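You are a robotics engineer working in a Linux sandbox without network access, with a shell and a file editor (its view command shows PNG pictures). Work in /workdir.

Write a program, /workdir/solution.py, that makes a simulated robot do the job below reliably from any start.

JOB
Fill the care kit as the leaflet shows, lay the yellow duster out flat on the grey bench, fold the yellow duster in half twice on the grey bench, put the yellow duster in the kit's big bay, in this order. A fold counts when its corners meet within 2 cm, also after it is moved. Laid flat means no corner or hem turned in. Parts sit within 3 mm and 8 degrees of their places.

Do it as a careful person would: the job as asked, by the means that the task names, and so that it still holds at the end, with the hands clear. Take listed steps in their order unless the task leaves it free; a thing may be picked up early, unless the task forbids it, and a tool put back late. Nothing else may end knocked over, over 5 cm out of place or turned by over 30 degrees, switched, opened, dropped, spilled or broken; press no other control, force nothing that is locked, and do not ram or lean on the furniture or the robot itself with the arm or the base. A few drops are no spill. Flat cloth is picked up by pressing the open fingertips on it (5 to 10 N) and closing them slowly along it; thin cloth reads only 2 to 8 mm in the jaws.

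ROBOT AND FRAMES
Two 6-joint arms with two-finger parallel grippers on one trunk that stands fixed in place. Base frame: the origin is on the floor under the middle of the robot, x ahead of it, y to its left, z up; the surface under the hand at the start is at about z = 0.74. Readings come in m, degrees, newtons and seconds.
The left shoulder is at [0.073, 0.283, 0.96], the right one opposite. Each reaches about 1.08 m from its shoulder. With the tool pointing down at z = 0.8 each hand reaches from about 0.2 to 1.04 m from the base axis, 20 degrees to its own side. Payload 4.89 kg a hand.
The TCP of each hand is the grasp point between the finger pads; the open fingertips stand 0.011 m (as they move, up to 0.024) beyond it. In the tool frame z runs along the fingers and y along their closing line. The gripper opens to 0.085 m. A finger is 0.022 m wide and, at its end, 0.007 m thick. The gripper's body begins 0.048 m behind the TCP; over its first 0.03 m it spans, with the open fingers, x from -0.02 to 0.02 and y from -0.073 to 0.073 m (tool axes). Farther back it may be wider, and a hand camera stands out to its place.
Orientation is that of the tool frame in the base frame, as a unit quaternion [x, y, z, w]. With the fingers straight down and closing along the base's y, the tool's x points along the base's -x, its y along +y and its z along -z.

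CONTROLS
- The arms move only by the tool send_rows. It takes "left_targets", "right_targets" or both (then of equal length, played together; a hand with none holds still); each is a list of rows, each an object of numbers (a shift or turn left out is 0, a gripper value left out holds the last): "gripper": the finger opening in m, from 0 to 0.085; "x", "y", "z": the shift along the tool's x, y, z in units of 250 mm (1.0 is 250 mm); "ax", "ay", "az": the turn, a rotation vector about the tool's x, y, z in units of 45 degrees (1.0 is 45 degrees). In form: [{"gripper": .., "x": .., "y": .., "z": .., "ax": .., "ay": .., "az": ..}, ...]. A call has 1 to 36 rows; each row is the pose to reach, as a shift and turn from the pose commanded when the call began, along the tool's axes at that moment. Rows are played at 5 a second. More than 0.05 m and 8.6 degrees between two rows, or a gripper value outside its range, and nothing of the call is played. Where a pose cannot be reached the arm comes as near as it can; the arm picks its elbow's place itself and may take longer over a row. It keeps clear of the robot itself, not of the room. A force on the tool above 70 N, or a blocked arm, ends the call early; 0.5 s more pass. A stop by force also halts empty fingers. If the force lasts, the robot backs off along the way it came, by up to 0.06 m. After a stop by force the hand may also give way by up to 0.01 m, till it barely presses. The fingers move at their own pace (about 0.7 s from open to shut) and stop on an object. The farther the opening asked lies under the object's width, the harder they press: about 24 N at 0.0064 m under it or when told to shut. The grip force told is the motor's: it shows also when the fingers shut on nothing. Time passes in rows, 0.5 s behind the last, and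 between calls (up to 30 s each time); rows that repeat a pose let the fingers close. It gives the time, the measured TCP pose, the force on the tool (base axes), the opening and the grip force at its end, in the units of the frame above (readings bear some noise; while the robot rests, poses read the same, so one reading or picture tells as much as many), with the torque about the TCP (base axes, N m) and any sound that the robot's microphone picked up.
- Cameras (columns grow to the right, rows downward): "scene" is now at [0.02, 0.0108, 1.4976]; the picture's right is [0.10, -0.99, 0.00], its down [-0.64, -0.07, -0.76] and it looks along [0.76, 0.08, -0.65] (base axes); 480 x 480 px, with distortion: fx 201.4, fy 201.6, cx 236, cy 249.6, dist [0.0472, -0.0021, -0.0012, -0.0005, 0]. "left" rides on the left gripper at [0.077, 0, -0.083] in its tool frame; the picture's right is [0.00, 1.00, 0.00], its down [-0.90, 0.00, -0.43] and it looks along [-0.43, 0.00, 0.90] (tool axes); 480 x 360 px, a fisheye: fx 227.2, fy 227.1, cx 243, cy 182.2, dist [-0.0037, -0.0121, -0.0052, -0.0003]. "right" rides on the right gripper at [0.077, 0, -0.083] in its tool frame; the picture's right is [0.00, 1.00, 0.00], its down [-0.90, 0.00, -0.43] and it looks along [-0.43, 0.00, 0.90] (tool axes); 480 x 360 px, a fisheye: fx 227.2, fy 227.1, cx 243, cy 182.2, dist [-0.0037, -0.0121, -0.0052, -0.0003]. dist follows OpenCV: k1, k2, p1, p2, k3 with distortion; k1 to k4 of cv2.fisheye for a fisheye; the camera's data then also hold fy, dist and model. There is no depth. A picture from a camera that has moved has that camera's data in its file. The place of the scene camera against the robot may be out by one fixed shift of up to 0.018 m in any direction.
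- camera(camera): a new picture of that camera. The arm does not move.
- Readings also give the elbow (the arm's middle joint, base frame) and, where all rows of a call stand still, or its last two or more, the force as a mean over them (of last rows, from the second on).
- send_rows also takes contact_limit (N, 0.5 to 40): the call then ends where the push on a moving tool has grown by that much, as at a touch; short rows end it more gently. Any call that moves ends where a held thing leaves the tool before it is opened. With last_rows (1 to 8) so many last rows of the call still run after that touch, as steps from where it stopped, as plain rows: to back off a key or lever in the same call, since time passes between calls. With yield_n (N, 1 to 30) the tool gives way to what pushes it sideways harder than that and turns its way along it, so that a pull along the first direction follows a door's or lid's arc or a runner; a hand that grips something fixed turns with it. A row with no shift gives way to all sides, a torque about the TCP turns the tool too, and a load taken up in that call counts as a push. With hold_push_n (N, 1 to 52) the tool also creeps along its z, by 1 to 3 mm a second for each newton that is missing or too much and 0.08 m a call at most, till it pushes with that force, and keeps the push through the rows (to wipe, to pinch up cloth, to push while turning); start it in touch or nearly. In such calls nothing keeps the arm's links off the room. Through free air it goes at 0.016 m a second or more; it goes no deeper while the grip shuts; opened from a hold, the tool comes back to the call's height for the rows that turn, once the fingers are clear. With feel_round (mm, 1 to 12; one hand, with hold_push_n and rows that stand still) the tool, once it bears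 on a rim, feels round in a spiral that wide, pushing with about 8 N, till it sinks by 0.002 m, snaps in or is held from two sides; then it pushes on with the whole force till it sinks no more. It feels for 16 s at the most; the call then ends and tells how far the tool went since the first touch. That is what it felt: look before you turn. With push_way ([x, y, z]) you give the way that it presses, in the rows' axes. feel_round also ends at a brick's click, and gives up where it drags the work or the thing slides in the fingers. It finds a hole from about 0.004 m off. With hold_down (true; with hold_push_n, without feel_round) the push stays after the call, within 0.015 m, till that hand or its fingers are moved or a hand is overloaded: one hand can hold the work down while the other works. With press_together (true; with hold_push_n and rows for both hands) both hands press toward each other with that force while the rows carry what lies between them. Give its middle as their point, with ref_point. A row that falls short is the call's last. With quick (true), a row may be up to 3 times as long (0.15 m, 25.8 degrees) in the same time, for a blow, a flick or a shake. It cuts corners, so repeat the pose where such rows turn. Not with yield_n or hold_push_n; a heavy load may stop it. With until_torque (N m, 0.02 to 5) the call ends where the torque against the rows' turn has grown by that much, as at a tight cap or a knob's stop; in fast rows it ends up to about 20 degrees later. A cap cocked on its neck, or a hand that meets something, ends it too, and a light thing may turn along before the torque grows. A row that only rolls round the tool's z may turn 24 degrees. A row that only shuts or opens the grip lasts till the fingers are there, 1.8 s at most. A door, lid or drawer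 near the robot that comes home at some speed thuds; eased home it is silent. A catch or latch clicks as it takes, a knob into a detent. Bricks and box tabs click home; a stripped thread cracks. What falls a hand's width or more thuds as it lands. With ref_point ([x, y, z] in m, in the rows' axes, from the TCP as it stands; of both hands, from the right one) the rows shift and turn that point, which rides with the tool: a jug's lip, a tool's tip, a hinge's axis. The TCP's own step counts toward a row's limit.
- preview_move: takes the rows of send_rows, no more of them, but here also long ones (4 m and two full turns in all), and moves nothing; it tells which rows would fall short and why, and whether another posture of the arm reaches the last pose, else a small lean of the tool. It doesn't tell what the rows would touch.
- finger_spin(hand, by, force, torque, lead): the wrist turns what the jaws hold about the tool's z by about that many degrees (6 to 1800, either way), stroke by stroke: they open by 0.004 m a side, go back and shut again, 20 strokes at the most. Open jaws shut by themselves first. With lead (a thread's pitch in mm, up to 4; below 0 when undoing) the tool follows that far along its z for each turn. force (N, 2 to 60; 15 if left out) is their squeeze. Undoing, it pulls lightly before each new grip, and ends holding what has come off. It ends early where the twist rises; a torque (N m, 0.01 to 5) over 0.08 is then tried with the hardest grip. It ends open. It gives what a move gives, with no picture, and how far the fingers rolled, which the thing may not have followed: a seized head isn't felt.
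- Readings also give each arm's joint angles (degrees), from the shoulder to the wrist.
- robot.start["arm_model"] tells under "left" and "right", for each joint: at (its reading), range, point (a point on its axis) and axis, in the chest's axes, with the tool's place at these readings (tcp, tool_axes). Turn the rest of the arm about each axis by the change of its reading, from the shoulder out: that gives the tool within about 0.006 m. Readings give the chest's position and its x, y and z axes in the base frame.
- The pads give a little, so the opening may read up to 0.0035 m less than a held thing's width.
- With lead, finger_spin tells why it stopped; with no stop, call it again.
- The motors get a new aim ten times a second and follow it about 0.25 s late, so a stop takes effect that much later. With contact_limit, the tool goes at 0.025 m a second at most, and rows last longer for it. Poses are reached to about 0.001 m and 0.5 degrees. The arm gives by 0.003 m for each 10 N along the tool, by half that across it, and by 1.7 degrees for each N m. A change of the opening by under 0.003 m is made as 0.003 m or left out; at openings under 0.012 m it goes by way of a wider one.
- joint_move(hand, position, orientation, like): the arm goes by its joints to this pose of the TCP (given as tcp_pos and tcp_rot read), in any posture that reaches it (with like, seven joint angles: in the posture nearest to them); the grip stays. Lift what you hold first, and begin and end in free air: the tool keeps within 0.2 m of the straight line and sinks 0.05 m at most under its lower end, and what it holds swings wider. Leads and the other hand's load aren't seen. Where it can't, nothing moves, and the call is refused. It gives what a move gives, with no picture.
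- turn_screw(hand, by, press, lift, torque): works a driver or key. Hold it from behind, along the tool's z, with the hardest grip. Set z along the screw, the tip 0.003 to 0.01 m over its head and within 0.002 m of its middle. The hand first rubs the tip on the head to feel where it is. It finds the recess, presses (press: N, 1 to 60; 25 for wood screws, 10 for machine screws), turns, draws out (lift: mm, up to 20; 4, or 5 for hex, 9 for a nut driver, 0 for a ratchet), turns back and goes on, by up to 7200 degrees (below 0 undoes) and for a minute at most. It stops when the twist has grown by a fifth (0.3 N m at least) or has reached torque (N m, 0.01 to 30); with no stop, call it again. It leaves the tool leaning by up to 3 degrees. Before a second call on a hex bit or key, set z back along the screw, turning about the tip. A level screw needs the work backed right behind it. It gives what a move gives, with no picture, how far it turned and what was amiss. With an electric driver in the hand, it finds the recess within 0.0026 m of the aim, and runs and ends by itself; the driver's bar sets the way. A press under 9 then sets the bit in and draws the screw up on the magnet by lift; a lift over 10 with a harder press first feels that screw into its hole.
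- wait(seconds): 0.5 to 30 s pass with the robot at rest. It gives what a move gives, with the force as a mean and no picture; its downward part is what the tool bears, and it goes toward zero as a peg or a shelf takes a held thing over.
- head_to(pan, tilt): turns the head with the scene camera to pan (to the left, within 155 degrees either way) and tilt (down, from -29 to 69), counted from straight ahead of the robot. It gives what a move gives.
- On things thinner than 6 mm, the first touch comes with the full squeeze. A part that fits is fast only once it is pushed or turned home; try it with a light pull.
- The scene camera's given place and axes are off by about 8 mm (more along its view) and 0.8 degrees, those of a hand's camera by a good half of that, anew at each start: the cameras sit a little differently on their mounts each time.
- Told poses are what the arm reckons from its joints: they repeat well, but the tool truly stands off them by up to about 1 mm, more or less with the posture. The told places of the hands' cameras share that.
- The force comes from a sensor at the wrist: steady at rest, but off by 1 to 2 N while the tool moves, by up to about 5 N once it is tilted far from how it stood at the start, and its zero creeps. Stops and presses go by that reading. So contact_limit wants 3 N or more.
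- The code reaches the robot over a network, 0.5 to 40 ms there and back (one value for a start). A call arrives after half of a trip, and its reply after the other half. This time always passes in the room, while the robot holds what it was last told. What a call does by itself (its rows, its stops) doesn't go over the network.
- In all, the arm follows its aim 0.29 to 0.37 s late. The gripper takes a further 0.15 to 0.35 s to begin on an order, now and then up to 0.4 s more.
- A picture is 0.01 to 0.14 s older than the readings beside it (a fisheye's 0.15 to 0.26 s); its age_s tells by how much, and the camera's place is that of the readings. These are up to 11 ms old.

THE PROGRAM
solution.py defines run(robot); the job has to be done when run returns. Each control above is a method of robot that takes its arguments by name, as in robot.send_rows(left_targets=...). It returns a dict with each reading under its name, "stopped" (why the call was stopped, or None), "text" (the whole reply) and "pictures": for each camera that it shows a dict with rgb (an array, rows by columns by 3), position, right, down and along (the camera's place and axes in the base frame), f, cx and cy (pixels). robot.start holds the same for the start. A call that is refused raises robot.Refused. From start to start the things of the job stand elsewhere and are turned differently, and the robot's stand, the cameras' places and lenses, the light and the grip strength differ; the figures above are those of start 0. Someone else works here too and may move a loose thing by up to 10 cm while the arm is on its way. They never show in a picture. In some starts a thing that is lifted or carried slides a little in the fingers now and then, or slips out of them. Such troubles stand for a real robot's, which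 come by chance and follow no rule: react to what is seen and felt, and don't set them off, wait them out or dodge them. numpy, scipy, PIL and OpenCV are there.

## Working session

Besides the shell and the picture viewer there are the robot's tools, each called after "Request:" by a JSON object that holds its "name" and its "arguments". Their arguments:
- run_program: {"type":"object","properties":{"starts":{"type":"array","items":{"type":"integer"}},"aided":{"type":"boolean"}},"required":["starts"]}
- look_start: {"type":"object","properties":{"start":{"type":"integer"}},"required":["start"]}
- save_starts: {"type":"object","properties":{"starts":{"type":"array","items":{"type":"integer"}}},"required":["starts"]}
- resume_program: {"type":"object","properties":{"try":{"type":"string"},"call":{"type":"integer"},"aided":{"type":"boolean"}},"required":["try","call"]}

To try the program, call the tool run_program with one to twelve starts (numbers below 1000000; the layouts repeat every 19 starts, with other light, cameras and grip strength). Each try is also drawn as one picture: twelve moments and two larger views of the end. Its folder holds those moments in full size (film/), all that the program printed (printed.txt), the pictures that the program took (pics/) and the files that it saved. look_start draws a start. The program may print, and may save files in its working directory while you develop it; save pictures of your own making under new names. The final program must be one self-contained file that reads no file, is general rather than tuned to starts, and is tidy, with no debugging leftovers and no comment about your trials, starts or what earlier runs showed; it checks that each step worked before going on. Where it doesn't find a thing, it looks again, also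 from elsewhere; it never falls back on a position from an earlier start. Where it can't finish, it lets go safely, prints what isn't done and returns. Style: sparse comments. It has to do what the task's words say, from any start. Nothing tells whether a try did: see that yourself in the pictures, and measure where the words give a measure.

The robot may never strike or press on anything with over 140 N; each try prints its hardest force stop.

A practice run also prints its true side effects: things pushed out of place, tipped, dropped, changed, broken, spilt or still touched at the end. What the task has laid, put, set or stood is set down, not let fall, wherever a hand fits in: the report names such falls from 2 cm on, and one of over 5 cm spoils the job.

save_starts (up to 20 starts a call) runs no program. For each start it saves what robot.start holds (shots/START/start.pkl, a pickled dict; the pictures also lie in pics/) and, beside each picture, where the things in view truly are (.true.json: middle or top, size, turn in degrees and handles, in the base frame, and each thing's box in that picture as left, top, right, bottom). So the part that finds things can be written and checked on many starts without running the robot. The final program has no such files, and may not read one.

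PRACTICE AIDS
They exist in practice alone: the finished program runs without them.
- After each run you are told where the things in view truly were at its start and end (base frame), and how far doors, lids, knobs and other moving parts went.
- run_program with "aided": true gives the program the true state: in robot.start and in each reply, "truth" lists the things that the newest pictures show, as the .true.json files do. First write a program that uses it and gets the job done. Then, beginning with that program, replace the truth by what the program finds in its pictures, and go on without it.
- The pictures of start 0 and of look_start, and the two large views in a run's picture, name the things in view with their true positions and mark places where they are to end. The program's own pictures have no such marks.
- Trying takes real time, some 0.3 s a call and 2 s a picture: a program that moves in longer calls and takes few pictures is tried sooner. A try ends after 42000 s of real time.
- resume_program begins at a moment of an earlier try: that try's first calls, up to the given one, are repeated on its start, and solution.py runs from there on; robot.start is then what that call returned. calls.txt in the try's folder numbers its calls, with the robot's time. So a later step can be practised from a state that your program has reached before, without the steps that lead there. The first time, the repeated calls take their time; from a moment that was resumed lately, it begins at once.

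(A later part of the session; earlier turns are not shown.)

View /workdir/dev/a.png

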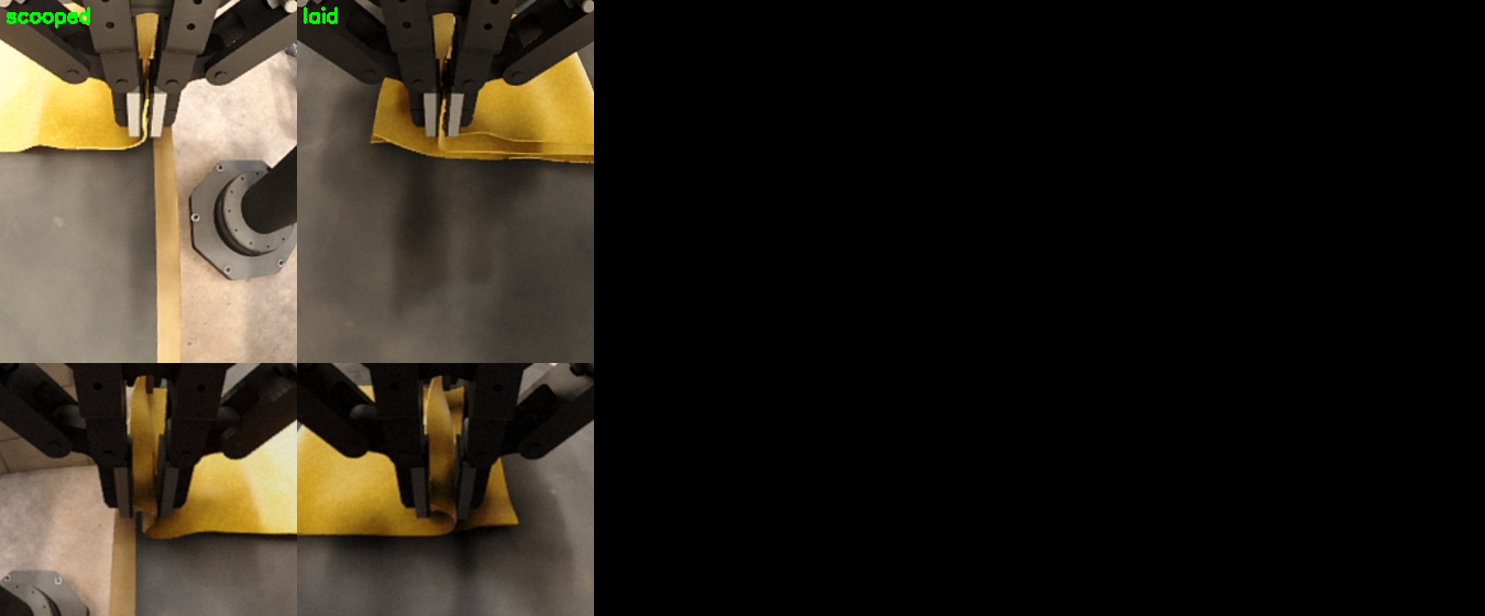

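```bash
cd /workdir; ls; ls dev src; wc -l src/*.py; cat src/c2_duster.py
```

```text
__pycache__
dev
pics
runs
shots
solution.py
src
start0
dev:
__pycache__
a.png
b.png
c2_plough_version.py
c_old.py
clothlog.py
col.pkl
cplan.py
crop.py
cs.py
dbg.py
ds.py
exp1.py
exp10.py
exp11.py
exp12.py
exp13.py
exp14.py
exp15.py
exp16.py
exp17.py
exp18.py
exp19.py
exp2.py
exp20.py
exp21.py
exp22.py
exp3.py
exp4.py
exp5.py
exp6.py
exp7.py
exp8.py
exp9.py
expc.py
fit023.pkl
ins.py
kitlog.py
ks.py
lib0.py
lick.py
looks.py
mk.sh
moved.py
nextpar.py
nth.sh
off.py
par.py
pic.py
plan.py
queue.txt
resumed.py
sheet.py
shovel.py
snaphooks.py
t.py
t1.txt
t2.py
t3.py
t4.py
t5.py
t6.py
tr.py

src:
a_base.py
b1_fit.py
b2_parts.py
b3_tray.py
b4_scene.py
b5_kit.py
c1_outline.py
c2_duster.py
  386 src/a_base.py
   79 src/b1_fit.py
  198 src/b2_parts.py
  123 src/b3_tray.py
  179 src/b4_scene.py
  387 src/b5_kit.py
  107 src/c1_outline.py
  374 src/c2_duster.py
 1833 total


# ---------------------------------------------------------------- spreading, folding and stowing the duster

def pose(arm, tip, yaw, lean=0):
    """The hand's pose with its shut fingertips at this place, its wrist ahead by lean, as far as its reach allows."""
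    R = arm.leaning(tip + TIP * UP, turn([0, 1, 0], lean) @ down(yaw), 0.022)
    return tip - TIP * R[:, 2], R


def scooping(arm, heel, opening, dip, way=90):
    """The hand's pose with its far fingertip at heel, and the near one lower by the angle dip."""
    R = turn(toward(way), -dip) @ down(way - 90 - 90 * arm.sign)
    return heel - fingertip(opening) * R[:, 2] - arm.sign * opening / 2 * R[:, 1], R


class Duster:
    def __init__(self, scene):
        self.scene, self.rig = scene, scene.rig
        self.arms = self.rig.arms
        self.front, self.y = scene.front, scene.tray.p[1] - 0.305
        self.last, self.missed = np.zeros(3), []
        scene.duster = np.zeros((0, 3))
        scene.update()

    def pack(self):
        for _ in range(4):
            try:
                return self.stow(self.turn_round(self.fold_again(self.fold(self.spread()))))
            except Trouble as trouble:
                print("duster:", trouble)
                self.let_go()
        raise Trouble("the duster is not folded and in its bay")

    def lookout(self):
        return {arm: (*pose(arm, at([self.front + 0.17, self.y + arm.sign * 0.145], 1.02), -90 * arm.sign), OPEN)
                for arm in self.arms}

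    def bare(self, grid):
        """Where nothing but the duster is yellow."""
        tray = self.scene.tray
        parts = (tray.outside(grid.xy) < 0.003) & (tray.local(grid.xy)[..., 0] > BAY[1, 0] + 0.008)
        return (grid.xy[..., 0] > self.front + 0.001) & ~parts & ~self.scene.leaflet.screens(grid.xy)

    def outline(self, views, right, left, z):
        grid = Grid([self.front - 0.02, self.y - right], [self.front + 0.55, self.y + left], 0.001)
        return Outline(views, grid, self.bare(grid), z)

    def look(self, z=BENCH + 0.002):
        def raised(arm, height, aside):
            p = at(arm.p + [0, aside * arm.sign, 0], max(arm.p[2], height))
            return p, arm.leaning(p, arm.R, 0.012)

        self.rig.move({arm: [raised(arm, 0.88, 0.01), raised(arm, 0.97, 0.05), goal]
                       for arm, goal in self.lookout().items()}, rest=3)
        return self.outline([self.rig.look(arm) for arm in self.arms], 0.38, 0.44, z)

    def seek(self):
        """Looks for it all over the bench."""
        views = []
        for y in 0.35, 0, -0.35, -0.6:
            place = at([self.front + 0.17, self.y + y], 0)
            views += self.scene.views(self.scene.nearest(place), [(place, yaw, 0.3) for yaw in (-70, 70)])
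        try:
            return self.outline(views, 0.7, 0.62, BENCH + 0.008)
        except Trouble:
            raise Lost("the duster is nowhere to be seen") from None

    def standing(self, arm, place, yaw, opening, tilt=np.eye(3)):
        """The pose with open fingertips just above this place; for reach it leans only about the closing line."""
        for pitch in sorted(range(-30, 31, 3), key=abs):
            R = tilt @ down(yaw, pitch)
            p = at(place, self.scene.level(place) + 0.009 + 0.011 * abs(R[2, 0])) - fingertip(opening) * R[:, 2]
            if arm.reaches(p - 0.03 * R[:, 2], R, 0.008):
                break
        return p, R

    def abreast(self, middle, z, apart, way, yaws, lean=0):
        """Both hands' poses about this middle; way is the heading from the right one to the left one."""
        return {arm: pose(arm, at(middle, z) + arm.sign * apart / 2 * toward(way), way + yaws[arm], lean)
                for arm in self.arms}

    def approach(self, spots, opening):
        """The way from where the hands are down to these poses."""
        def above(arm, height, aside):
            p = spots[arm][0] + [0, aside * arm.sign, height]
            return p, arm.leaning(p, spots[arm][1], 0.012), opening

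        return [{arm: (arm.p, arm.R) for arm in spots}, {arm: above(arm, 0.16, 0.07) for arm in spots},
                {arm: above(arm, 0.1, 0) for arm in spots}, spots]

    def clearance(self, spots, route, opening=PINCH):
        """The least room on the way to these poses and along the route; below 0 if the hands cannot go there."""
        if any(self.scene.headroom(p, R, opening) < 0.002 or p[0] < self.front + 0.012 or
               any(norm(p - miss) < 0.015 for miss in self.missed) for p, R in spots.values()):
            return -1
        least, route = 0.03, self.approach(spots, opening) + route
        for k, (start, goal) in enumerate(zip(route, route[1:])):
            ways = {arm: arm.between(start[arm], goal[arm]) for arm in goal}
            angle = max(angle for angle, _ in ways.values())
            count = max(angle / 20, *(norm(goal[arm][0] - start[arm][0]) / 0.04 for arm in goal))
            for s in np.linspace(0, 1, 2 + int(count))[1:]:
                poses = {arm: way(s) for arm, (_, way) in ways.items()}
                if k > 2 and angle > 150 or not all(arm.reaches(*poses[arm], 0.003) for arm in poses):
                    return -1
                least = min(least, self.rig.gap(poses) - 0.018,
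                            *(self.scene.room(arm, *poses[arm], opening)[0] - 0.002 for arm in poses))
                if least < 0:
                    return least
        return least

    def follow(self, route, speed=0.15, rest=0):
        self.rig.move({arm: [step[arm] for step in route] for arm in route[0]}, speed, rest)

    def descend(self, spots, opening):
        self.follow(self.approach(spots, opening)[1:-1], 0.2, 1)
        self.follow([spots], 0.06, 1)

    def press(self, spots, opening):
        """Bears on the cloth with some ten newtons."""
        self.descend(spots, opening)
        self.rig.play({arm: [(arm.p, arm.R, opening)] * 12 for arm in spots}, hold_push_n=8)
        self.rig.move({arm: [(arm.p - UP * np.clip(0.0003 * (10 - arm.force[2]), 0, 0.002),)] for arm in spots})

    def gather(self, spots):
        """Presses the open fingertips on the cloth and shuts them."""
        self.descend(spots, PINCH)
        grips = [PINCH] * 9 + [0.034, 0.024, 0.014, 0, 0, 0]
        self.rig.play({arm: [(arm.p, arm.R, grip) for grip in grips] for arm in spots}, hold_push_n=7)
        self.lift(spots)

    def lift(self, spots):
        self.rig.move({arm: [(arm.p + 0.012 * UP, None, 0)] for arm in spots}, 0.05, 1)
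        empty = [spots[arm][0] for arm in spots if arm.width < 0.0012]
        self.missed = self.missed + empty if empty else []
        if empty:
            raise Trouble("the fingers did not get hold of it")

    def release(self, sweep=None):
        arms = [arm for arm in self.arms if arm.grip == 0]
        self.rig.move({arm: [(None, None, 0.04)] for arm in arms}, rest=1)
        if sweep:
            self.follow(sweep, 0.05)
        self.rise(arms)

    def rise(self, arms, height=0.04):
        self.rig.move({arm: [(arm.p + height * UP, arm.leaning(arm.p + height * UP, arm.R, 0.008))] for arm in arms}, 0.1)

    def let_go(self):
        """Frees the hands; if it still hangs from one, that one lays it on the bench."""
        self.rig.settle(*self.arms)
        holders = [arm for arm in self.arms if arm.grip == 0 and arm.width > 0.001 and arm.p[2] > BENCH + 0.07]
        holder = max(holders, key=lambda arm: arm.width, default=None)
        for arm in self.arms:
            if arm.grip == 0 and arm is not holder:
                self.rig.go(arm, grip=PINCH, rest=1)
        if holder:
            other = self.rig.other(holder)
            p = at(other.p + [0, 0.1 * other.sign, 0], max(other.p[2], 0.95))
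            self.rig.go(other, p, other.leaning(p, other.R, 0.012))
            self.scene.park(other)
            self.trail(holder, self.trail_route(holder, holder.p, holder.yaw()))

    def is_flat(self, outline):
        strays, blunt = outline.flaw()
        return outline.whole and min(outline.sides()) > SIDE - 0.015 and strays < 0.009 and blunt < 0.008

    def spread(self):
        """Lifts it and drags it out over the bench, until it lies flat."""
        best = stalled = 0
        for _ in range(16):
            try:
                outline = self.look()
            except Trouble as trouble:
                print("duster:", trouble)
                outline, stalled = self.seek(), 2
            if self.is_flat(outline):
                return outline
            stalled = stalled + 1 if stalled > 1 or outline.area < min(best + 0.04, 0.6) else 0
            best = max(best, outline.area)
            try:
                plan = stalled < 2 and self.choose_drag(outline)
                self.last = np.zeros(3)
                if plan:
                    self.drag_out(*plan)
                else:
                    best = stalled = 0
                    self.unfurl(outline)
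            except Trouble as trouble:
                print("duster:", trouble)
                self.let_go()
        raise Trouble("it does not come to lie flat")

    def trail_route(self, arm, place, yaw):
        """Straight up, and then down aslant across the bench."""
        near, far = (at([self.front + x, self.y + arm.sign * y], z) for x, y, z in ((0.05, -0.15, 1.16), (0.27, 0.1, 0.765)))
        return [{arm: pose(arm, tip, yaw)} for tip in (
            at(place, max(place[2], 0.86)), at(place, 1.16) + 0.3 * at(near - place, 0), near,
            0.2 * near + 0.8 * far - 0.03 * UP, far, at(far, BENCH + 0.008))]

    def trail(self, arm, route):
        self.follow(route[:3], 0.15, 4)
        self.follow(route[3:], 0.12, 1)
        self.release()

    def unfurl(self, outline):
        """Hangs it from one hand, and lays it out again."""
        for arm in sorted(self.arms, key=lambda arm: -arm.sign * (outline.middle[1] - self.y / 2)):
            self.scene.park(self.rig.other(arm))
            self.scene.travel(arm, *self.lookout()[arm])
            for (place, way), side in itertools.product(outline.singles(), (90, -90)):
                spots = {arm: self.standing(arm, place, heading(way) + side, PINCH)}
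                route = self.trail_route(arm, place, heading(way) + side)
                if self.clearance(spots, route) > 0:
                    self.gather(spots)
                    return self.trail(arm, route)
        self.missed = []
        raise Trouble("no hand finds a place to take it by")

    def drag_route(self, apart, yaws, away):
        y = self.y - max(apart / 2 - 0.138, 0)
        steps = ([(0.06, 1.11), (-0.025, 1.11), (-0.025, 0.855), (0.1, 0.8), (0.25, 0.772), (0.24, 0.745)] if away else
                 [(0.3, 1.075), (0.355, 1.015), (0.135, 0.795), (0.107, 0.772), (0.117, 0.745)])
        return [self.abreast([self.front + x, y], z, apart, 90, yaws) for x, z in steps]

    def choose_drag(self, outline):
        for places, inward, hem in outline.pairs(self.last)[:12]:
            plans = []
            for (p, q), *turns in itertools.product((places, places[::-1]), (-180, 0), (0, -180)):
                way, apart, yaws = heading(p - q), norm(p - q), dict(zip(self.arms, turns))
                away = not hem or inward @ toward(way - 90) < 0
                spots = {arm: self.standing(arm, place, way + yaws[arm], PINCH) for arm, place in zip(self.arms, (p, q))}
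                lifted = [self.abreast((p + q) / 2, z, apart, way, yaws) for z in (0.82, 0.92)]
                if abs(wrap(way - 90)) < 125:
                    room = self.clearance(spots, lifted + self.drag_route(apart, yaws, away))
                    plans.append((min(room, 0.01) + 0.004 * away * (room > 0) - 1e-5 * abs(wrap(way - 90)), room,
                                  spots, lifted, apart, yaws, away))
            best = max(plans, key=lambda plan: plan[0])
            if best[1] > 0:
                return best[2:]
        return None

    def drag_out(self, spots, lifted, apart, yaws, away):
        self.gather(spots)
        self.follow([*lifted, self.drag_route(apart, yaws, away)[0]], rest=3)
        self.rig.move({arm: [(arm.p + [0, arm.sign * (0.44 - apart) / 2, 0],)] for arm in self.arms}, contact_limit=3)
        self.rig.settle(*self.arms)
        apart = max(norm(self.arms[0].p - self.arms[1].p) - 0.018, apart - 0.003)
        self.rig.move({arm: [(None, None, 0)] for arm in self.arms})
        if min(arm.width for arm in self.arms) < 0.001:
            raise Trouble("it slipped out of the fingers")
        route = self.drag_route(apart, yaws, away)
        self.follow(route[:-1], 0.13, 1)
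        self.follow(route[-1:], 0.05)
        self.last = toward(0 if away else 180)
        self.smooth(self.last)

    def smooth(self, way):
        """Opens the fingertips pressed on the pleats that they made, and strokes the corners outward."""
        steps = [(0, 0, 0)] * 6 + [(grip / 2, 0, grip) for grip in np.arange(0.012, 0.045, 0.004)]
        steps += [(0.022 + 0.045 * s, 0.009 * s, PINCH) for s in np.linspace(0, 1.1, 12).clip(0, 1)]
        self.rig.play({arm: [(arm.p + ahead * way + [0, aside * arm.sign, 0], arm.R, grip) for ahead, aside, grip in steps]
                       for arm in self.arms}, hold_push_n=4)
        self.rise(self.arms)

    def fold(self, outline):
        """Lifts it by the middles of two hems, so that it hangs in half, and lays it down sideways."""
        a, b, c, d = outline.quad
        along = unit(c + d - a - b)
        near, far = (a + b) / 2 + 0.014 * along, (c + d) / 2 - 0.014 * along
        apart, plans = norm(far - near), []
        for y in sorted(self.y + np.linspace(-0.09, 0.09, 7), key=abs):
            side = 1 if y > self.y - 0.02 else -1
            for (p, q), *turns in itertools.product(((near, far), (far, near)), (0, 180), (0, 180)):
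                way, yaws = heading(p - q), dict(zip(self.arms, turns))
                spots = {arm: self.standing(arm, place, way + yaws[arm], PINCH) for arm, place in zip(self.arms, (p, q))}
                route = [self.abreast((p + q) / 2, z, apart, way, yaws) for z in (0.8, 0.925)]
                route += [self.abreast([self.front + 0.175, y + side * s], z, apart, 180 * (abs(way) > 90), yaws)
                          for s, z in ((-0.19, 0.925), (-0.19, 0.886), (-0.07, 0.859), (0.055, 0.76), (0.07, 0.755),
                                       (0.07, 0.751), (0.1, 0.751))]
                plans.append((self.clearance(spots, route), spots, route))
            room, spots, route = max(plans, key=lambda plan: plan[0])
            if room > 0.008:
                break
        if room < 0:
            raise Trouble("the hands have no room for the first fold")
        self.gather(spots)
        self.follow(route[:4], 0.12, 3)
        self.follow(route[4:-1], 0.1)
        self.release(route[-1:])
        outline = self.look(BENCH + 0.004)
        self.check(outline, SIDE)
        return outline

    def check(self, outline, length):
        sides = outline.sides()
        if not outline.whole or abs(sides[::2] - SIDE / 2).max() > 0.012 or abs(sides[1::2] - length).max() > 0.015:
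            raise Trouble("its corners do not meet")

    def scoop(self, outline):
        """Draws its near edge out over the bench's, where a finger gets below all layers and turns them up into the jaws."""
        a, b, c, d = outline.quad
        apart, way = norm(a - b) - 0.032, heading(a - b)
        middle = at((a + b) / 2 + BITE * toward(way - 90), BENCH + 0.009)
        spots = {arm: scooping(arm, middle + arm.sign * apart / 2 * toward(way), 0.056, 0, way) for arm in self.arms}
        if self.clearance(spots, []) < 0:
            raise Trouble("the hands have no room at its near edge")
        self.press(spots, 0.056)
        middle[0] = self.front - TRIM + BITE - 0.018
        heels = {arm: at(middle + [0, arm.sign * apart / 2, 0], middle[2] + arm.p[2] - spots[arm][0][2]) for arm in spots}
        self.follow([{arm: scooping(arm, heel, 0.056, 0) for arm, heel in heels.items()}], 0.04)
        grips, dips = np.array([(56, 0), (56, 12), (56, 23), (50, 23), (44, 23), (38, 23), (35, 19), (32, 15), (29, 10),
                                (29, 3), (26, -3), (23, -5), (20, -5), (17, -4), (14, -2), (9, 0), (4, 0)]).T
        times = np.arange(0, len(grips), 0.5)
        rows = [(np.interp(t, range(len(grips)), grips) / 1000, np.interp(t, range(len(grips)), dips),
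                 grips[min(int(t) + 1, len(grips) - 1)] / 1000) for t in times]
        self.rig.play({arm: [(*scooping(arm, heel, width, dip), grip * (grip > 0.012)) for width, dip, grip in rows]
                       for arm, heel in heels.items()})
        self.lift(spots)
        return middle, apart

    def carry(self, middle, apart, steps, way=90):
        """The route of both hands with a scooped edge; the steps are (ahead of this middle, height)."""
        yaws = dict(zip(self.arms, (-180, 0)))
        return [self.abreast(middle + ahead * toward(way - 90), z, apart, way, yaws) for ahead, z in steps]

    def fold_again(self, outline):
        """Takes the near end over to the far one."""
        middle, apart = self.scoop(outline)
        length = outline.sides()[1::2].mean()
        self.follow(self.carry(middle, apart, [(0.03, 0.795), (0.115, 0.84)]), 0.08, 2)
        grid = Grid(middle + [length - BITE - 0.08, -0.13, 0], middle + [length - BITE + 0.03, 0.13, 0], 0.001)
        _, _, c, d = Outline([self.rig.look(arm) for arm in self.arms], grid, self.bare(grid), BENCH + 0.003).quad
        if abs(norm(d - c) - SIDE / 2) > 0.02:
            raise Trouble("its far end does not lie flat")
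        route = self.carry((c + d) / 2, apart, [(-BITE - 0.03, 0.795), (-BITE - 0.004, 0.76), (-BITE, 0.749),
                                                (0.015 - BITE, 0.756), (0.04 - BITE, 0.79)], heading(d - c))
        self.follow(route[:3], 0.06, 1)
        self.release(route[3:])
        outline = self.look(BENCH + 0.007)
        self.check(outline, SIDE / 2)
        return outline

    def turn_round(self, outline):
        """Presses on its middle and swings it round, so that the open edge comes to the front."""
        a, b, c, d = outline.quad
        arm, yaw = self.rig.left, heading(a + d - b - c)
        self.scene.park(self.rig.right)
        spots = {arm: self.standing(arm, outline.middle, yaw, 0.075)}
        if self.clearance(spots, [], 0.075) < 0:
            raise Trouble("the hand has no room to turn it")
        self.press(spots, 0.075)
        place = at([self.front + 0.12, self.y], arm.p[2])
        self.rig.move({arm: [(place,), (place, down(0)), (place, down(-90))]}, 0.05, 1)
        self.rise([arm])
        outline = self.look(BENCH + 0.007)
        self.check(outline, SIDE / 2)
        return outline

    def stow(self, outline):
        """Takes it by its open edge, and lays it into the bay from the far side."""
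        tray = self.scene.tray
        middle, apart = self.scoop(outline)
        self.follow(self.carry(middle, apart, [(0.03, 0.81), (0.11, 0.895)]), 0.08)
        route = self.carry(tray.place((BAY[0, 0], 0), 0), apart, [
            (0.13, 0.895), (0.178, 0.885), (0.172, 0.855), (0.1, 0.81), (0.065, 0.775), (0.055, 0.757),
            (0.045, 0.765), (0.02, 0.8)], heading(tray.R[:, 1]))
        self.follow(route[:2], 0.1, 2)
        self.follow(route[2:6], 0.06, 1)
        self.release(route[6:])
        self.follow([route[0]])
        self.scene.park(self.rig.right)
        views = self.scene.views(self.rig.left, [(tray.place((-0.02, 0), 0), 0, 0.25)])
        return self.outline(views, 0, 0.5, FLOOR + 0.007)
```

```bash
cd /workdir; cat src/a_base.py; cat src/c1_outline.py
```

```text
"""Fills the care kit, then spreads the duster, folds it twice and lays it in the big bay."""
import functools
import itertools

import cv2
import numpy as np
from scipy.ndimage import gaussian_filter1d, minimum_filter1d
from scipy.spatial.transform import Rotation

BENCH = 0.74
UP = np.array([0.0, 0.0, 1.0])
OPEN = 0.085
CORNERS = np.array(list(itertools.product((-1, 1), repeat=3)))


class Trouble(Exception):
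    """A step did not go as planned."""


class Lost(Exception):
    """A thing of the job cannot be found any more."""


# ---------------------------------------------------------------- geometry

def unit(v):
    v = np.asarray(v, float)
    return v / (np.linalg.norm(v, axis=-1, keepdims=True) + 1e-12)


def norm(v):
    return np.linalg.norm(v, axis=-1)


def at(xy, z):
    return np.array([xy[0], xy[1], z], float)


def heading(v):
    return float(np.degrees(np.arctan2(v[1], v[0])))


def toward(degrees):
    return np.array([np.cos(np.radians(degrees)), np.sin(np.radians(degrees)), 0.0])


def wrap(degrees, period=360):
    return (degrees + period / 2) % period - period / 2


def turn(axis, degrees):
    return Rotation.from_rotvec(unit(axis) * np.radians(degrees)).as_matrix()


def aligning(a, b):
    """The least turn that takes direction a to b."""
    return turn(np.cross(a, b), heading([a @ b, norm(np.cross(a, b))]))


def rotvec(R):
    return Rotation.from_matrix(R).as_rotvec()


def down(yaw=0.0, pitch=0.0):
    """Tool pointing down; at yaw 0 it closes along y, and pitch tips the fingers away from the camera."""
    return turn(UP, yaw) @ turn([0, 1, 0], 180 - pitch)


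def fingertip(opening):
    """How far the fingertips stand beyond the TCP."""
    return 0.0571 * np.sqrt(1 - ((opening / 2 - 0.0048) / 0.0571) ** 2) - 0.0322


@functools.lru_cache(64)
def hand_boxes(opening):
    """Boxes (middles, half sizes) that fill the gripper, in the tool frame."""
    half, tip = opening / 2, fingertip(opening)
    finger = [(0.011, half, half + 0.0075, tip - 0.038, tip),
              (0.011, half, half + 0.015, tip - 0.045, tip - 0.018),
              (0.02, half - 0.004, half + 0.031, tip - 0.075, tip - 0.04),
              (0.02, 0, 0.05 + 0.55 * half, -0.11, -0.062)]
    boxes = [([-x, a, near], [x, b, far]) for x, *ys, near, far in finger for a, b in (ys, (-ys[1], -ys[0]))]
    boxes += [([-0.032, -0.04, -0.1], [0.032, 0.04, -0.07]), ([-0.045, -0.045, -0.3], [0.045, 0.045, -0.1]),
              ([0.03, -0.025, -0.125], [0.1, 0.025, -0.07]), ([-0.055, -0.03, -0.125], [-0.03, 0.03, -0.077])]
    low, high = np.array(boxes).transpose(1, 0, 2)
    return (low + high) / 2, (high - low) / 2


# ---------------------------------------------------------------- cameras

# From shade to glare: the logarithms of brightness, red over green and green over blue, against the bench's grey.
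COLOURS = {
    "cream": [(0.25, 0.08, 0.2), (0.55, 0.04, 0.13), (0.8, -0.03, 0.03), (1.15, -0.06, -0.02)],
    "white": [(0.4, 0.05, 0.06), (0.7, -0.06, -0.06), (1.1, -0.1, -0.07)],
    "orange": [(-0.9, 0.66, 0.75), (-0.2, 0.5, 1.15), (0.15, 0.33, 1.02), (0.5, 0.12, 0.62), (0.7, 0.07, 0.5)],
    "brown": [(-1.3, 0.34, 0.28), (-0.6, 0.58, 0.44), (0.15, 0.34, 0.38)],
    "black": [(-1.7, 0.07, 0.03), (-0.8, 0.12, 0.05), (-0.35, 0.12, 0.05)],
    "tan": [(-0.7, 0.35, 0.33), (-0.1, 0.27, 0.4), (0.3, 0.18, 0.33), (0.6, 0.07, 0.21)],
    "steel": [(-0.5, 0.04, 0.08), (0.35, 0.04, 0.09)],
    "bristle": [(-1.4, 0.1, 0.07), (-0.5, 0.17, 0.13), (0.15, 0.12, 0.13)],
    "green": [(-0.9, -0.6, 0.42), (-0.1, -0.86, 0.42), (0.3, -0.5, 0.23), (0.7, -0.2, 0.06)],
    "olive": [(-0.9, 0.06, 0.2), (0.05, 0.03, 0.19)],
    "red": [(-0.9, 1, 0.17), (-0.3, 1.25, 0.2), (0.15, 0.68, 0.11), (0.55, 0.27, 0)],
    "amber": [(-0.8, 0.66, 0.5), (-0.3, 0.6, 0.9), (0.1, 0.38, 0.85), (0.45, 0.17, 0.33)],
    "grey": [(-0.9, 0, 0), (0.3, 0, 0)],
}


def pick(image, uv):
    """The image's values at these pixels; 0 outside it."""
    flat = np.asarray(uv, np.float32).reshape(-1, 2)
    padded = np.resize(flat, (len(flat) // 1024 + 1, 1024, 2)) if len(flat) else np.zeros((1, 1, 2), np.float32)
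    values = cv2.remap(image, padded, None, cv2.INTER_LINEAR).reshape(-1, *image.shape[2:])
    return values[:len(flat)].reshape(np.shape(uv)[:-1] + image.shape[2:])


class View:
    """A picture of a hand's fisheye camera; mount is a correction of the camera's place, in its own axes."""

    def __init__(self, picture, hand, mount):
        self.rgb = np.asarray(picture["rgb"])
        u, _, v = np.linalg.svd(np.array([picture["right"], picture["down"], picture["along"]], float).T)
        self.told = np.array(picture["position"], float), u @ v
        self.focal = np.array([picture["f"], picture["fy"]])
        self.middle = np.array([picture["cx"], picture["cy"]])
        self.k = np.array(picture["dist"], float)
        self.hand = hand
        self.remount(mount)
        self.clear = self.unhidden()
        self.colour = self.balanced()
        self.tint = np.log(self.colour + 0.12) @ np.float32([[1 / 3, 1, 0], [1 / 3, -1, 1], [1 / 3, 0, -1]])
        self.matches = {}

    def unhidden(self):
        """1 where the picture shows the room, 0 on the gripper and at the rim."""
        p, R, opening = self.hand
        clear = np.zeros(self.rgb.shape[:2], np.uint8)
        cv2.circle(clear, tuple(self.middle.astype(int).tolist()), int(self.focal[0]), 1, -1)
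        for middle, size in list(zip(*hand_boxes(opening)))[:-3]:
            box = p + (middle + CORNERS * (size + 0.002)) @ R.T
            cv2.fillConvexPoly(clear, cv2.convexHull(self.project(box).astype(np.int32)), 0)
        clear[[0, -1]] = clear[:, [0, -1]] = 0
        return cv2.erode(clear, np.ones((3, 3))).astype(np.float32)

    def balanced(self):
        """The picture in units of the bench's grey."""
        rgb = self.rgb.astype(np.float32)
        pixels = cv2.blur(rgb, (5, 5))[self.clear > 0][::7]
        pixels = pixels[(pixels.max(1) > 35) & (pixels.max(1) < 190)] + 1
        grey = np.ones(3)
        for tolerance in (0.25, 0.15, 0.1):
            tint = pixels / grey
            spread = np.ptp(tint, axis=1) / tint.max(1)
            grey = np.median(pixels[spread <= max(tolerance, np.percentile(spread, 5))], 0)
        return (rgb / grey).astype(np.float32)

    def match(self, name):
        """Near 1 where the picture has this colour."""
        if name not in self.matches:
            scale = np.float32([0.16, 0.05, 0.06]) + np.float32([0, 0.1, 0.12]) * np.abs(COLOURS[name]).max(0)
            keys, tint = np.float32(COLOURS[name] / scale), np.float32(self.tint / scale)
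            far = np.inf
            for a, b in zip(keys, keys[1:]):
                share = np.clip((tint - a) @ (b - a) / ((b - a) @ (b - a)), 0, 1)
                far = np.minimum(far, ((tint - a - share[..., None] * (b - a)) ** 2).sum(-1))
            self.matches[name] = np.exp(-0.5 * far)
        return self.matches[name]

    def yellow(self):
        """From 0 to 1 as a pixel goes from the bench's, the wood's or a part's colour to the duster's."""
        _, red, yellow = np.moveaxis(cv2.GaussianBlur(self.tint, (0, 0), 0.7), -1, 0)
        return np.clip((yellow - 2 * red - 0.12) / 0.2, 0, 1) * (red > -0.25)

    def remount(self, mount):
        p, R = self.told
        self.p = p + R @ mount[:3]
        self.R = R @ Rotation.from_rotvec(mount[3:]).as_matrix()

    def project(self, points):
        q = (np.asarray(points, float) - self.p) @ self.R
        r = norm(q[..., :2]) + 1e-12
        angle = np.minimum(np.arctan2(r, q[..., 2]), 1.5)
        bent = angle * np.polyval([*self.k[::-1], 1], angle ** 2)
        return q[..., :2] * (bent / r)[..., None] * self.focal + self.middle

    def sample(self, image, points):
        return pick(image, self.project(points))


class Grid:
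    """A level raster: rows run along x, columns along y."""

    def __init__(self, low, high, cell):
        self.low, self.cell = np.array(low[:2], float), cell
        self.shape = tuple(np.ceil((np.array(high[:2]) - self.low) / cell).astype(int))
        self.xy = self.low + cell * np.stack(np.indices(self.shape), -1)

    def points(self, z):
        return np.dstack([self.xy, np.full(self.shape, z)])

    def place(self, index):
        return self.low + self.cell * np.asarray(index, float)

    def mosaic(self, views, images, z=BENCH):
        """The images laid on this level, each where its camera is the nearest; and how well a cell is seen."""
        points = self.points(z)
        weights = np.array([(view.sample(view.clear, points) > 0.99) * (0.4 / norm(points - view.p)) ** 8
                            for view in views])
        total = sum(w * view.sample(image, points) for w, view, image in zip(weights, views, images))
        return total / (weights.sum(0) + 1e-9), weights.sum(0)

    def peaks(self, score, count, apart):
        score, found = score.copy(), []
        while len(found) < count and score.max() > 0:
            found.append(self.place(np.unravel_index(np.argmax(score), score.shape)))
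            score[norm(self.xy - found[-1]) < apart] = 0
        return found


# ---------------------------------------------------------------- arms

class Arm:
    def __init__(self, side, start):
        self.side = side
        model = start["arm_model"][side]
        joints = np.array(model["point"])
        normal = np.array(model["axis"][1])
        planar = joints - np.outer(joints @ normal, normal)
        self.base = joints[0] + np.array(start["chest position"])
        self.links = norm(planar[3] - planar[1]), norm(planar[4] - planar[3])
        self.span = sum(self.links)
        along = np.array(model["axis"][6])
        self.wrist = abs((joints[6] - joints[5]) @ model["axis"][5])
        self.offset = (np.array(model["tcp"]) - joints[0]) @ normal
        self.length = abs((np.array(model["tcp"]) - joints[5]) @ along)
        self.sign = np.sign(self.base[1])
        self.parked = at([0.42, 0.38 if self.sign > 0 else -0.68], 1.02), down()
        self.mount = np.zeros(6)
        self.grip = OPEN
        self.read(start)
        self.p, self.R = self.tcp, self.axes

    def read(self, reply):
        self.tcp = np.array(reply[self.side + "_tcp_pos"], float)
        self.axes = Rotation.from_quat(reply[self.side + "_tcp_rot"]).as_matrix()
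        self.force = np.array(reply.get(self.side + "_mean force", reply[self.side + "_contact_force"]), float)
        self.width = float(reply[self.side + "_gripper_width"])

    def wrist_joints(self, p, R):
        """Where the wrist's last and first joint are for this pose, and the normal of the arm's plane."""
        last = p - R[:, 2] * self.length
        d = last - self.base
        normal = toward(heading(d) + 90 - np.degrees(np.arcsin(np.clip(self.offset / norm(d[:2]), -1, 1))))
        return last, last - self.wrist * unit(np.cross(R[:, 2], normal)) - self.offset * normal, normal

    def reaches(self, p, R, spare=0.015):
        _, first, normal = self.wrist_joints(p, R)
        return (0.22 < norm(first - self.base) < self.span - spare and abs(R[:, 2] @ normal) < 0.92
                and abs(self.roll(p, R)) < 168)

    def roll(self, p, R):
        normal = self.wrist_joints(p, R)[2]
        return heading([normal @ R[:, 1], -normal @ R[:, 0]])

    def yaw(self):
        return heading((aligning(self.R[:, 2], -UP) @ self.R)[:, 1]) - 90

    def between(self, start, goal):
        """The turn that it takes, and the poses on the way; the wrist rolls the way that its range allows."""
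        (p, R), (q, S) = start[:2], goal[:2]
        axis = np.cross(R[:, 2], S[:, 2])
        tilt = heading([R[:, 2] @ S[:, 2], norm(axis)])
        spin = heading((S[:, 0] @ turn(axis, tilt) @ R)[:2])
        spin += 360 * round((self.roll(p, R) - self.roll(q, S) - spin) / 360)
        return np.hypot(tilt, spin), lambda s: (p + s * (q - p), turn(axis, s * tilt) @ R @ turn(UP, s * spin))

    def leaning(self, p, R, spare=0.02):
        """R, tipped away from the shoulder as far as it takes to reach p."""
        axis = np.cross(p - self.base, UP)
        for degrees in range(0, 65, 2):
            if norm(self.wrist_joints(p, turn(axis, degrees) @ R)[1] - self.base) < self.span - spare:
                break
        return turn(axis, degrees) @ R

    def balls(self, p, R):
        """Balls (middle, radius) that fill the arm at this pose."""
        last, first, normal = self.wrist_joints(p, R)
        side = np.sign(self.offset) * normal
        upper, fore = self.links
        d = min(norm(first - self.base), self.span)
        ahead = (upper ** 2 - fore ** 2 + d ** 2) / (2 * d)
        way = unit(first - self.base)
        elbow = self.base + ahead * way + np.sqrt(max(upper ** 2 - ahead ** 2, 0)) * unit(UP - way * way[2])
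        knee = first + self.offset * normal
        x, y, z = R.T
        limbs = [(self.base + 0.138 * side, elbow + 0.138 * side, 0.065), (elbow, elbow + 0.16 * side, 0.065),
                 (elbow, first, 0.045), (first - 0.02 * side, knee, 0.042),
                 (knee + 0.02 * unit(knee - last), last, 0.042), (last - 0.02 * z, p - 0.1 * z, 0.042),
                 (p - 0.06 * z - 0.055 * y, p - 0.06 * z + 0.055 * y, 0.02), (p - 0.083 * z + 0.075 * x, p - 0.1 * z, 0.025),
                 (p - 0.06 * z, p + 0.01 * z, 0.018)]
        return (np.concatenate([np.linspace(a, b, 9) for a, b, _ in limbs]),
                np.repeat([radius for *_, radius in limbs], 9))

    def row(self, p, R, grip):
        shift = self.R.T @ (p - self.p) / 0.25
        spin = np.degrees(rotvec(self.R.T @ R)) / 45
        return dict(zip(("x", "y", "z", "ax", "ay", "az", "gripper"), map(float, [*shift, *spin, grip])))


class Rig:
    """Both arms and the cameras, in base coordinates."""

    def __init__(self, robot):
        self.robot = robot
        self.left, self.right = Arm("left", robot.start), Arm("right", robot.start)
        self.arms = self.left, self.right

    def other(self, arm):
        return self.right if arm is self.left else self.left

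    def gap(self, poses):
        """The room between the arms at these poses; an arm left out stays where it is."""
        (a, ra), (b, rb) = (arm.balls(*poses.get(arm, (arm.p, arm.R))[:2]) for arm in self.arms)
        return (norm(a[:, None] - b) - ra[:, None] - rb).min()

    def allows(self, arm, p, R, spare=0.008):
        """Whether the arm can take this pose while the other one is parked."""
        other = self.other(arm)
        return arm.reaches(p, R, spare) and self.gap({arm: (p, R), other: other.parked}) > 0.08

    def play(self, rows, **options):
        """Plays rows of (place, axes, opening) for each arm; tells why they were stopped, if they were."""
        count = len(next(iter(rows.values())))
        for first in range(0, count, 36):
            part = {arm: r[first:first + 36] for arm, r in rows.items()}
            targets = {arm.side + "_targets": [arm.row(*row) for row in r] for arm, r in part.items()}
            reply = self.robot.send_rows(**targets, **options)
            stopped = reply["stopped"]
            for arm in self.arms:
                arm.read(reply)
            for arm, r in part.items():
                arm.p, arm.R, arm.grip = r[-1]
                astray = norm(arm.tcp - arm.p) > 0.012 or norm(rotvec(arm.R.T @ arm.axes)) > 0.08
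                rested = len(r) > 2 and norm(r[-1][0] - r[-3][0]) < 1e-6 and norm(arm.force) < 4
                if stopped or astray or rested or "hold_push_n" in options:
                    arm.p, arm.R = arm.tcp, arm.axes
                if astray and not options:
                    stopped = stopped or "the %s hand fell short" % arm.side
            if stopped:
                return stopped
        return None

    def move(self, routes, speed=0.2, rest=0, **options):
        """Leads each arm through its waypoints (place, axes, opening); what is left out stays as it is."""
        last = {arm: (arm.p, arm.R, arm.grip) for arm in routes}
        rows = {arm: [] for arm in routes}
        for k in range(max(map(len, routes.values()))):
            goal = {}
            for arm, route in routes.items():
                given = (*route[k], None, None)[:3] if k < len(route) else (None,) * 3
                goal[arm] = tuple(old if new is None else new for old, new in zip(last[arm], given))
            ways = {arm: arm.between(last[arm], goal[arm]) for arm in routes}
            steps = max(max(5 * norm(goal[arm][0] - last[arm][0]) / speed, ways[arm][0] / 8) for arm in routes)
            steps = max(1, int(np.ceil(steps - 1e-6)))
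            for arm in routes:
                rows[arm] += [(*ways[arm][1](s), goal[arm][2]) for s in np.arange(1, steps + 1) / steps]
            last = goal
        stopped = self.play({arm: r + r[-1:] * rest for arm, r in rows.items()}, **options)
        if stopped and not options:
            raise Trouble(stopped)
        return stopped

    def go(self, arm, p=None, R=None, grip=None, **options):
        return self.move({arm: [(p, R, grip)]}, **options)

    def settle(self, *arms):
        """Rests, then takes the measured poses as the commanded ones."""
        reply = self.robot.wait(seconds=0.5)
        for arm in self.arms:
            arm.read(reply)
        for arm in arms:
            arm.p, arm.R = arm.tcp, arm.axes

    def look(self, arm):
        reply = self.robot.camera(camera=arm.side)
        return View(reply["pictures"][arm.side], (arm.tcp, arm.axes, arm.width), arm.mount)


# ---------------------------------------------------------------- seeing the duster

SIDE, PINCH, BITE, TIP = 0.313, 0.044, 0.04, fingertip(0)
TRIM = 0.012


class Outline:
    """The duster from above; its points run anticlockwise, a millimetre apart."""

    def __init__(self, views, grid, allowed, z):
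        yellow, seen = grid.mosaic(views, [view.yellow() for view in views], z)
        mask = cv2.morphologyEx(np.uint8((yellow > 0.5) & allowed), cv2.MORPH_OPEN, np.ones((7, 7)))
        contours = cv2.findContours(mask, cv2.RETR_EXTERNAL, cv2.CHAIN_APPROX_NONE)[0]
        contour = max(contours, key=cv2.contourArea, default=None)
        self.area = 0 if contour is None else cv2.contourArea(contour) * grid.cell ** 2 / SIDE ** 2
        if self.area < 0.04:
            raise Trouble("the duster is not in sight")
        self.grid, self.mask = grid, cv2.drawContours(np.zeros_like(mask), [contour], 0, 1, -1)
        self.open = cv2.erode(np.uint8((seen > 0) & allowed), np.ones((5, 5)), borderValue=0)
        raw = gaussian_filter1d(grid.place(contour[:, 0, ::-1]), 1.5, axis=0, mode="wrap")
        raw = raw if cv2.contourArea(np.float32(raw), True) > 0 else raw[::-1]
        run = np.cumsum(norm(raw - np.roll(raw, 1, 0)))
        steps = np.arange(0, run[-1], 0.001)
        self.points = np.column_stack([*(np.interp(steps, run, v, period=run[-1]) for v in raw.T), np.full(len(steps), z)])
        self.middle = at(grid.xy[self.mask > 0].mean(0), z)
        self.whole = self.holds(self.points, self.open).all()
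        self.quad = self.quadrangle()

    def holds(self, points, mask=None):
        index = (points[..., :2] - self.grid.low) / self.grid.cell
        return pick(self.mask if mask is None else mask, index[..., ::-1]) > 0

    def stretch(self, i, j):
        return np.roll(self.points, -i, 0)[:(j - i) % len(self.points) + 1]

    def angles(self, reach):
        """The inner angle at each point, between the points so many millimetres off."""
        a, b = (np.roll(self.points, s * reach, 0) - self.points for s in (-1, 1))
        return np.degrees(np.arctan2(np.cross(a, b)[:, 2], (a * b).sum(1))) % 360

    def tips(self):
        """The outline's corners, each with a mark from 0 to 1 for looking like a corner of the cloth."""
        near, middling, far = map(self.angles, (14, 28, 55))
        tips = np.flatnonzero((middling == minimum_filter1d(middling, 41, mode="wrap")) & (middling < 150))
        return [(k, np.exp(-(max(near[k] - 104, 0) / 16) ** 2 - ((middling[k] - 95) / 17) ** 2 - ((far[k] - 92) / 22) ** 2))
                for k in tips]

    def quadrangle(self):
        """Where straight lines along its four sides meet; the first side is the one nearest to the robot."""
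        yaw = wrap(cv2.minAreaRect(np.float32(self.points[:, :2]))[2], 90)
        ends = [np.argmax(self.points @ toward(yaw + way)) for way in (135, 225, 315, 45)]
        lines = []
        for i, j in zip(ends, np.roll(ends, -1)):
            side = self.stretch(i, j if j != i else j + 2)
            side = side[len(side) // 12:len(side) - len(side) // 12, :2]
            normal = np.linalg.svd(side - side.mean(0), full_matrices=False)[2][1]
            lines.append([*normal, normal @ side.mean(0)])
        pairs = np.stack([np.roll(lines, 1, 0), lines], 1)
        return np.array([at(np.linalg.lstsq(pair[:, :2], pair[:, 2], rcond=None)[0], self.middle[2]) for pair in pairs])

    def sides(self):
        return norm(np.roll(self.quad, -1, 0) - self.quad)

    def flaw(self):
        """How far the outline strays from its quadrangle, and the quadrangle's corners from the outline."""
        quad = np.float32(self.quad[:, :2])
        strays = max(abs(cv2.pointPolygonTest(quad, p[:2].tolist(), True)) for p in self.points[::4])
        return strays, max(norm(self.points - corner).min() for corner in self.quad)

    def footing(self, tip, along, inward, hem):
        """Where to pinch it near this tip: both fingertips on the cloth, or at least astride of it."""
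        a, b = (v.reshape(-1, 1) for v in np.meshgrid(np.arange(0.014, 0.1, 0.002), np.arange(-0.03, 0.07, 0.002)))
        places = tip + a * along + b * inward
        pads = places[:, None] + [0.009 * s * along + 0.027 * t * inward for s in (-1, 0, 1) for t in (-1, 1)]
        bare = 1 - self.holds(pads).mean(1) + 9 * ~self.holds(places)
        return places[np.argmin((a + abs(b - 0.03 * hem)).ravel() + (0.3 if hem else 0.04) * bare)]

    def pairs(self, last):
        """Pairs of places to lift it by, the best first, as (places, inward, whether along a hem)."""
        found = []
        for (i, first), (j, second) in itertools.permutations(self.tips(), 2):
            a, b = self.points[[i, j]]
            length, along = norm(b - a), unit(b - a)
            inward = np.cross(UP, along)
            bulge = abs((self.stretch(i, j) - a) @ inward).max()
            straight = bulge < 0.016 and (max(first, second) > 0.25 or length > 0.26) or bulge < 0.04 and self.area > 0.6
            hem = (straight and self.area > 0.25 and 0.16 < length < SIDE + 0.02
                   and self.holds(self.stretch(i, j), self.open).mean() > 0.7)
            worth = 0.6 * min(length, 0.3) + 0.06 * (first + second) - 0.1 * (length > 0.35 and self.area > 0.36)
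            if hem:
                worth = 0.3 + (0.4 + first + second) * min(length / 0.3, 1) ** 3 * (1 + 0.3 * inward @ last - 15 * bulge)
            if length > 0.13 and (hem or i < j):
                found.append((worth, (self.footing(a, along, inward, hem), self.footing(b, -along, inward, hem)), inward, hem))
        return [option[1:] for option in sorted(found, key=lambda option: -option[0])]

    def singles(self):
        """Places for one hand, as (place, closing line): near its corners first, then farther in."""
        tips = [self.points[k] for k, _ in sorted(self.tips(), key=lambda tip: -tip[1])]
        places = []
        for depth, tip in itertools.product((0.04, 0.075), tips):
            near = self.points[norm(self.points - tip) < 0.04]
            inward = unit(near.mean(0) - tip)
            places.append((tip + depth * inward, inward))
        places += [(self.middle, toward(way)) for way in (0, 90)]
        return [(place, way) for place, way in places if self.holds(place)]
```

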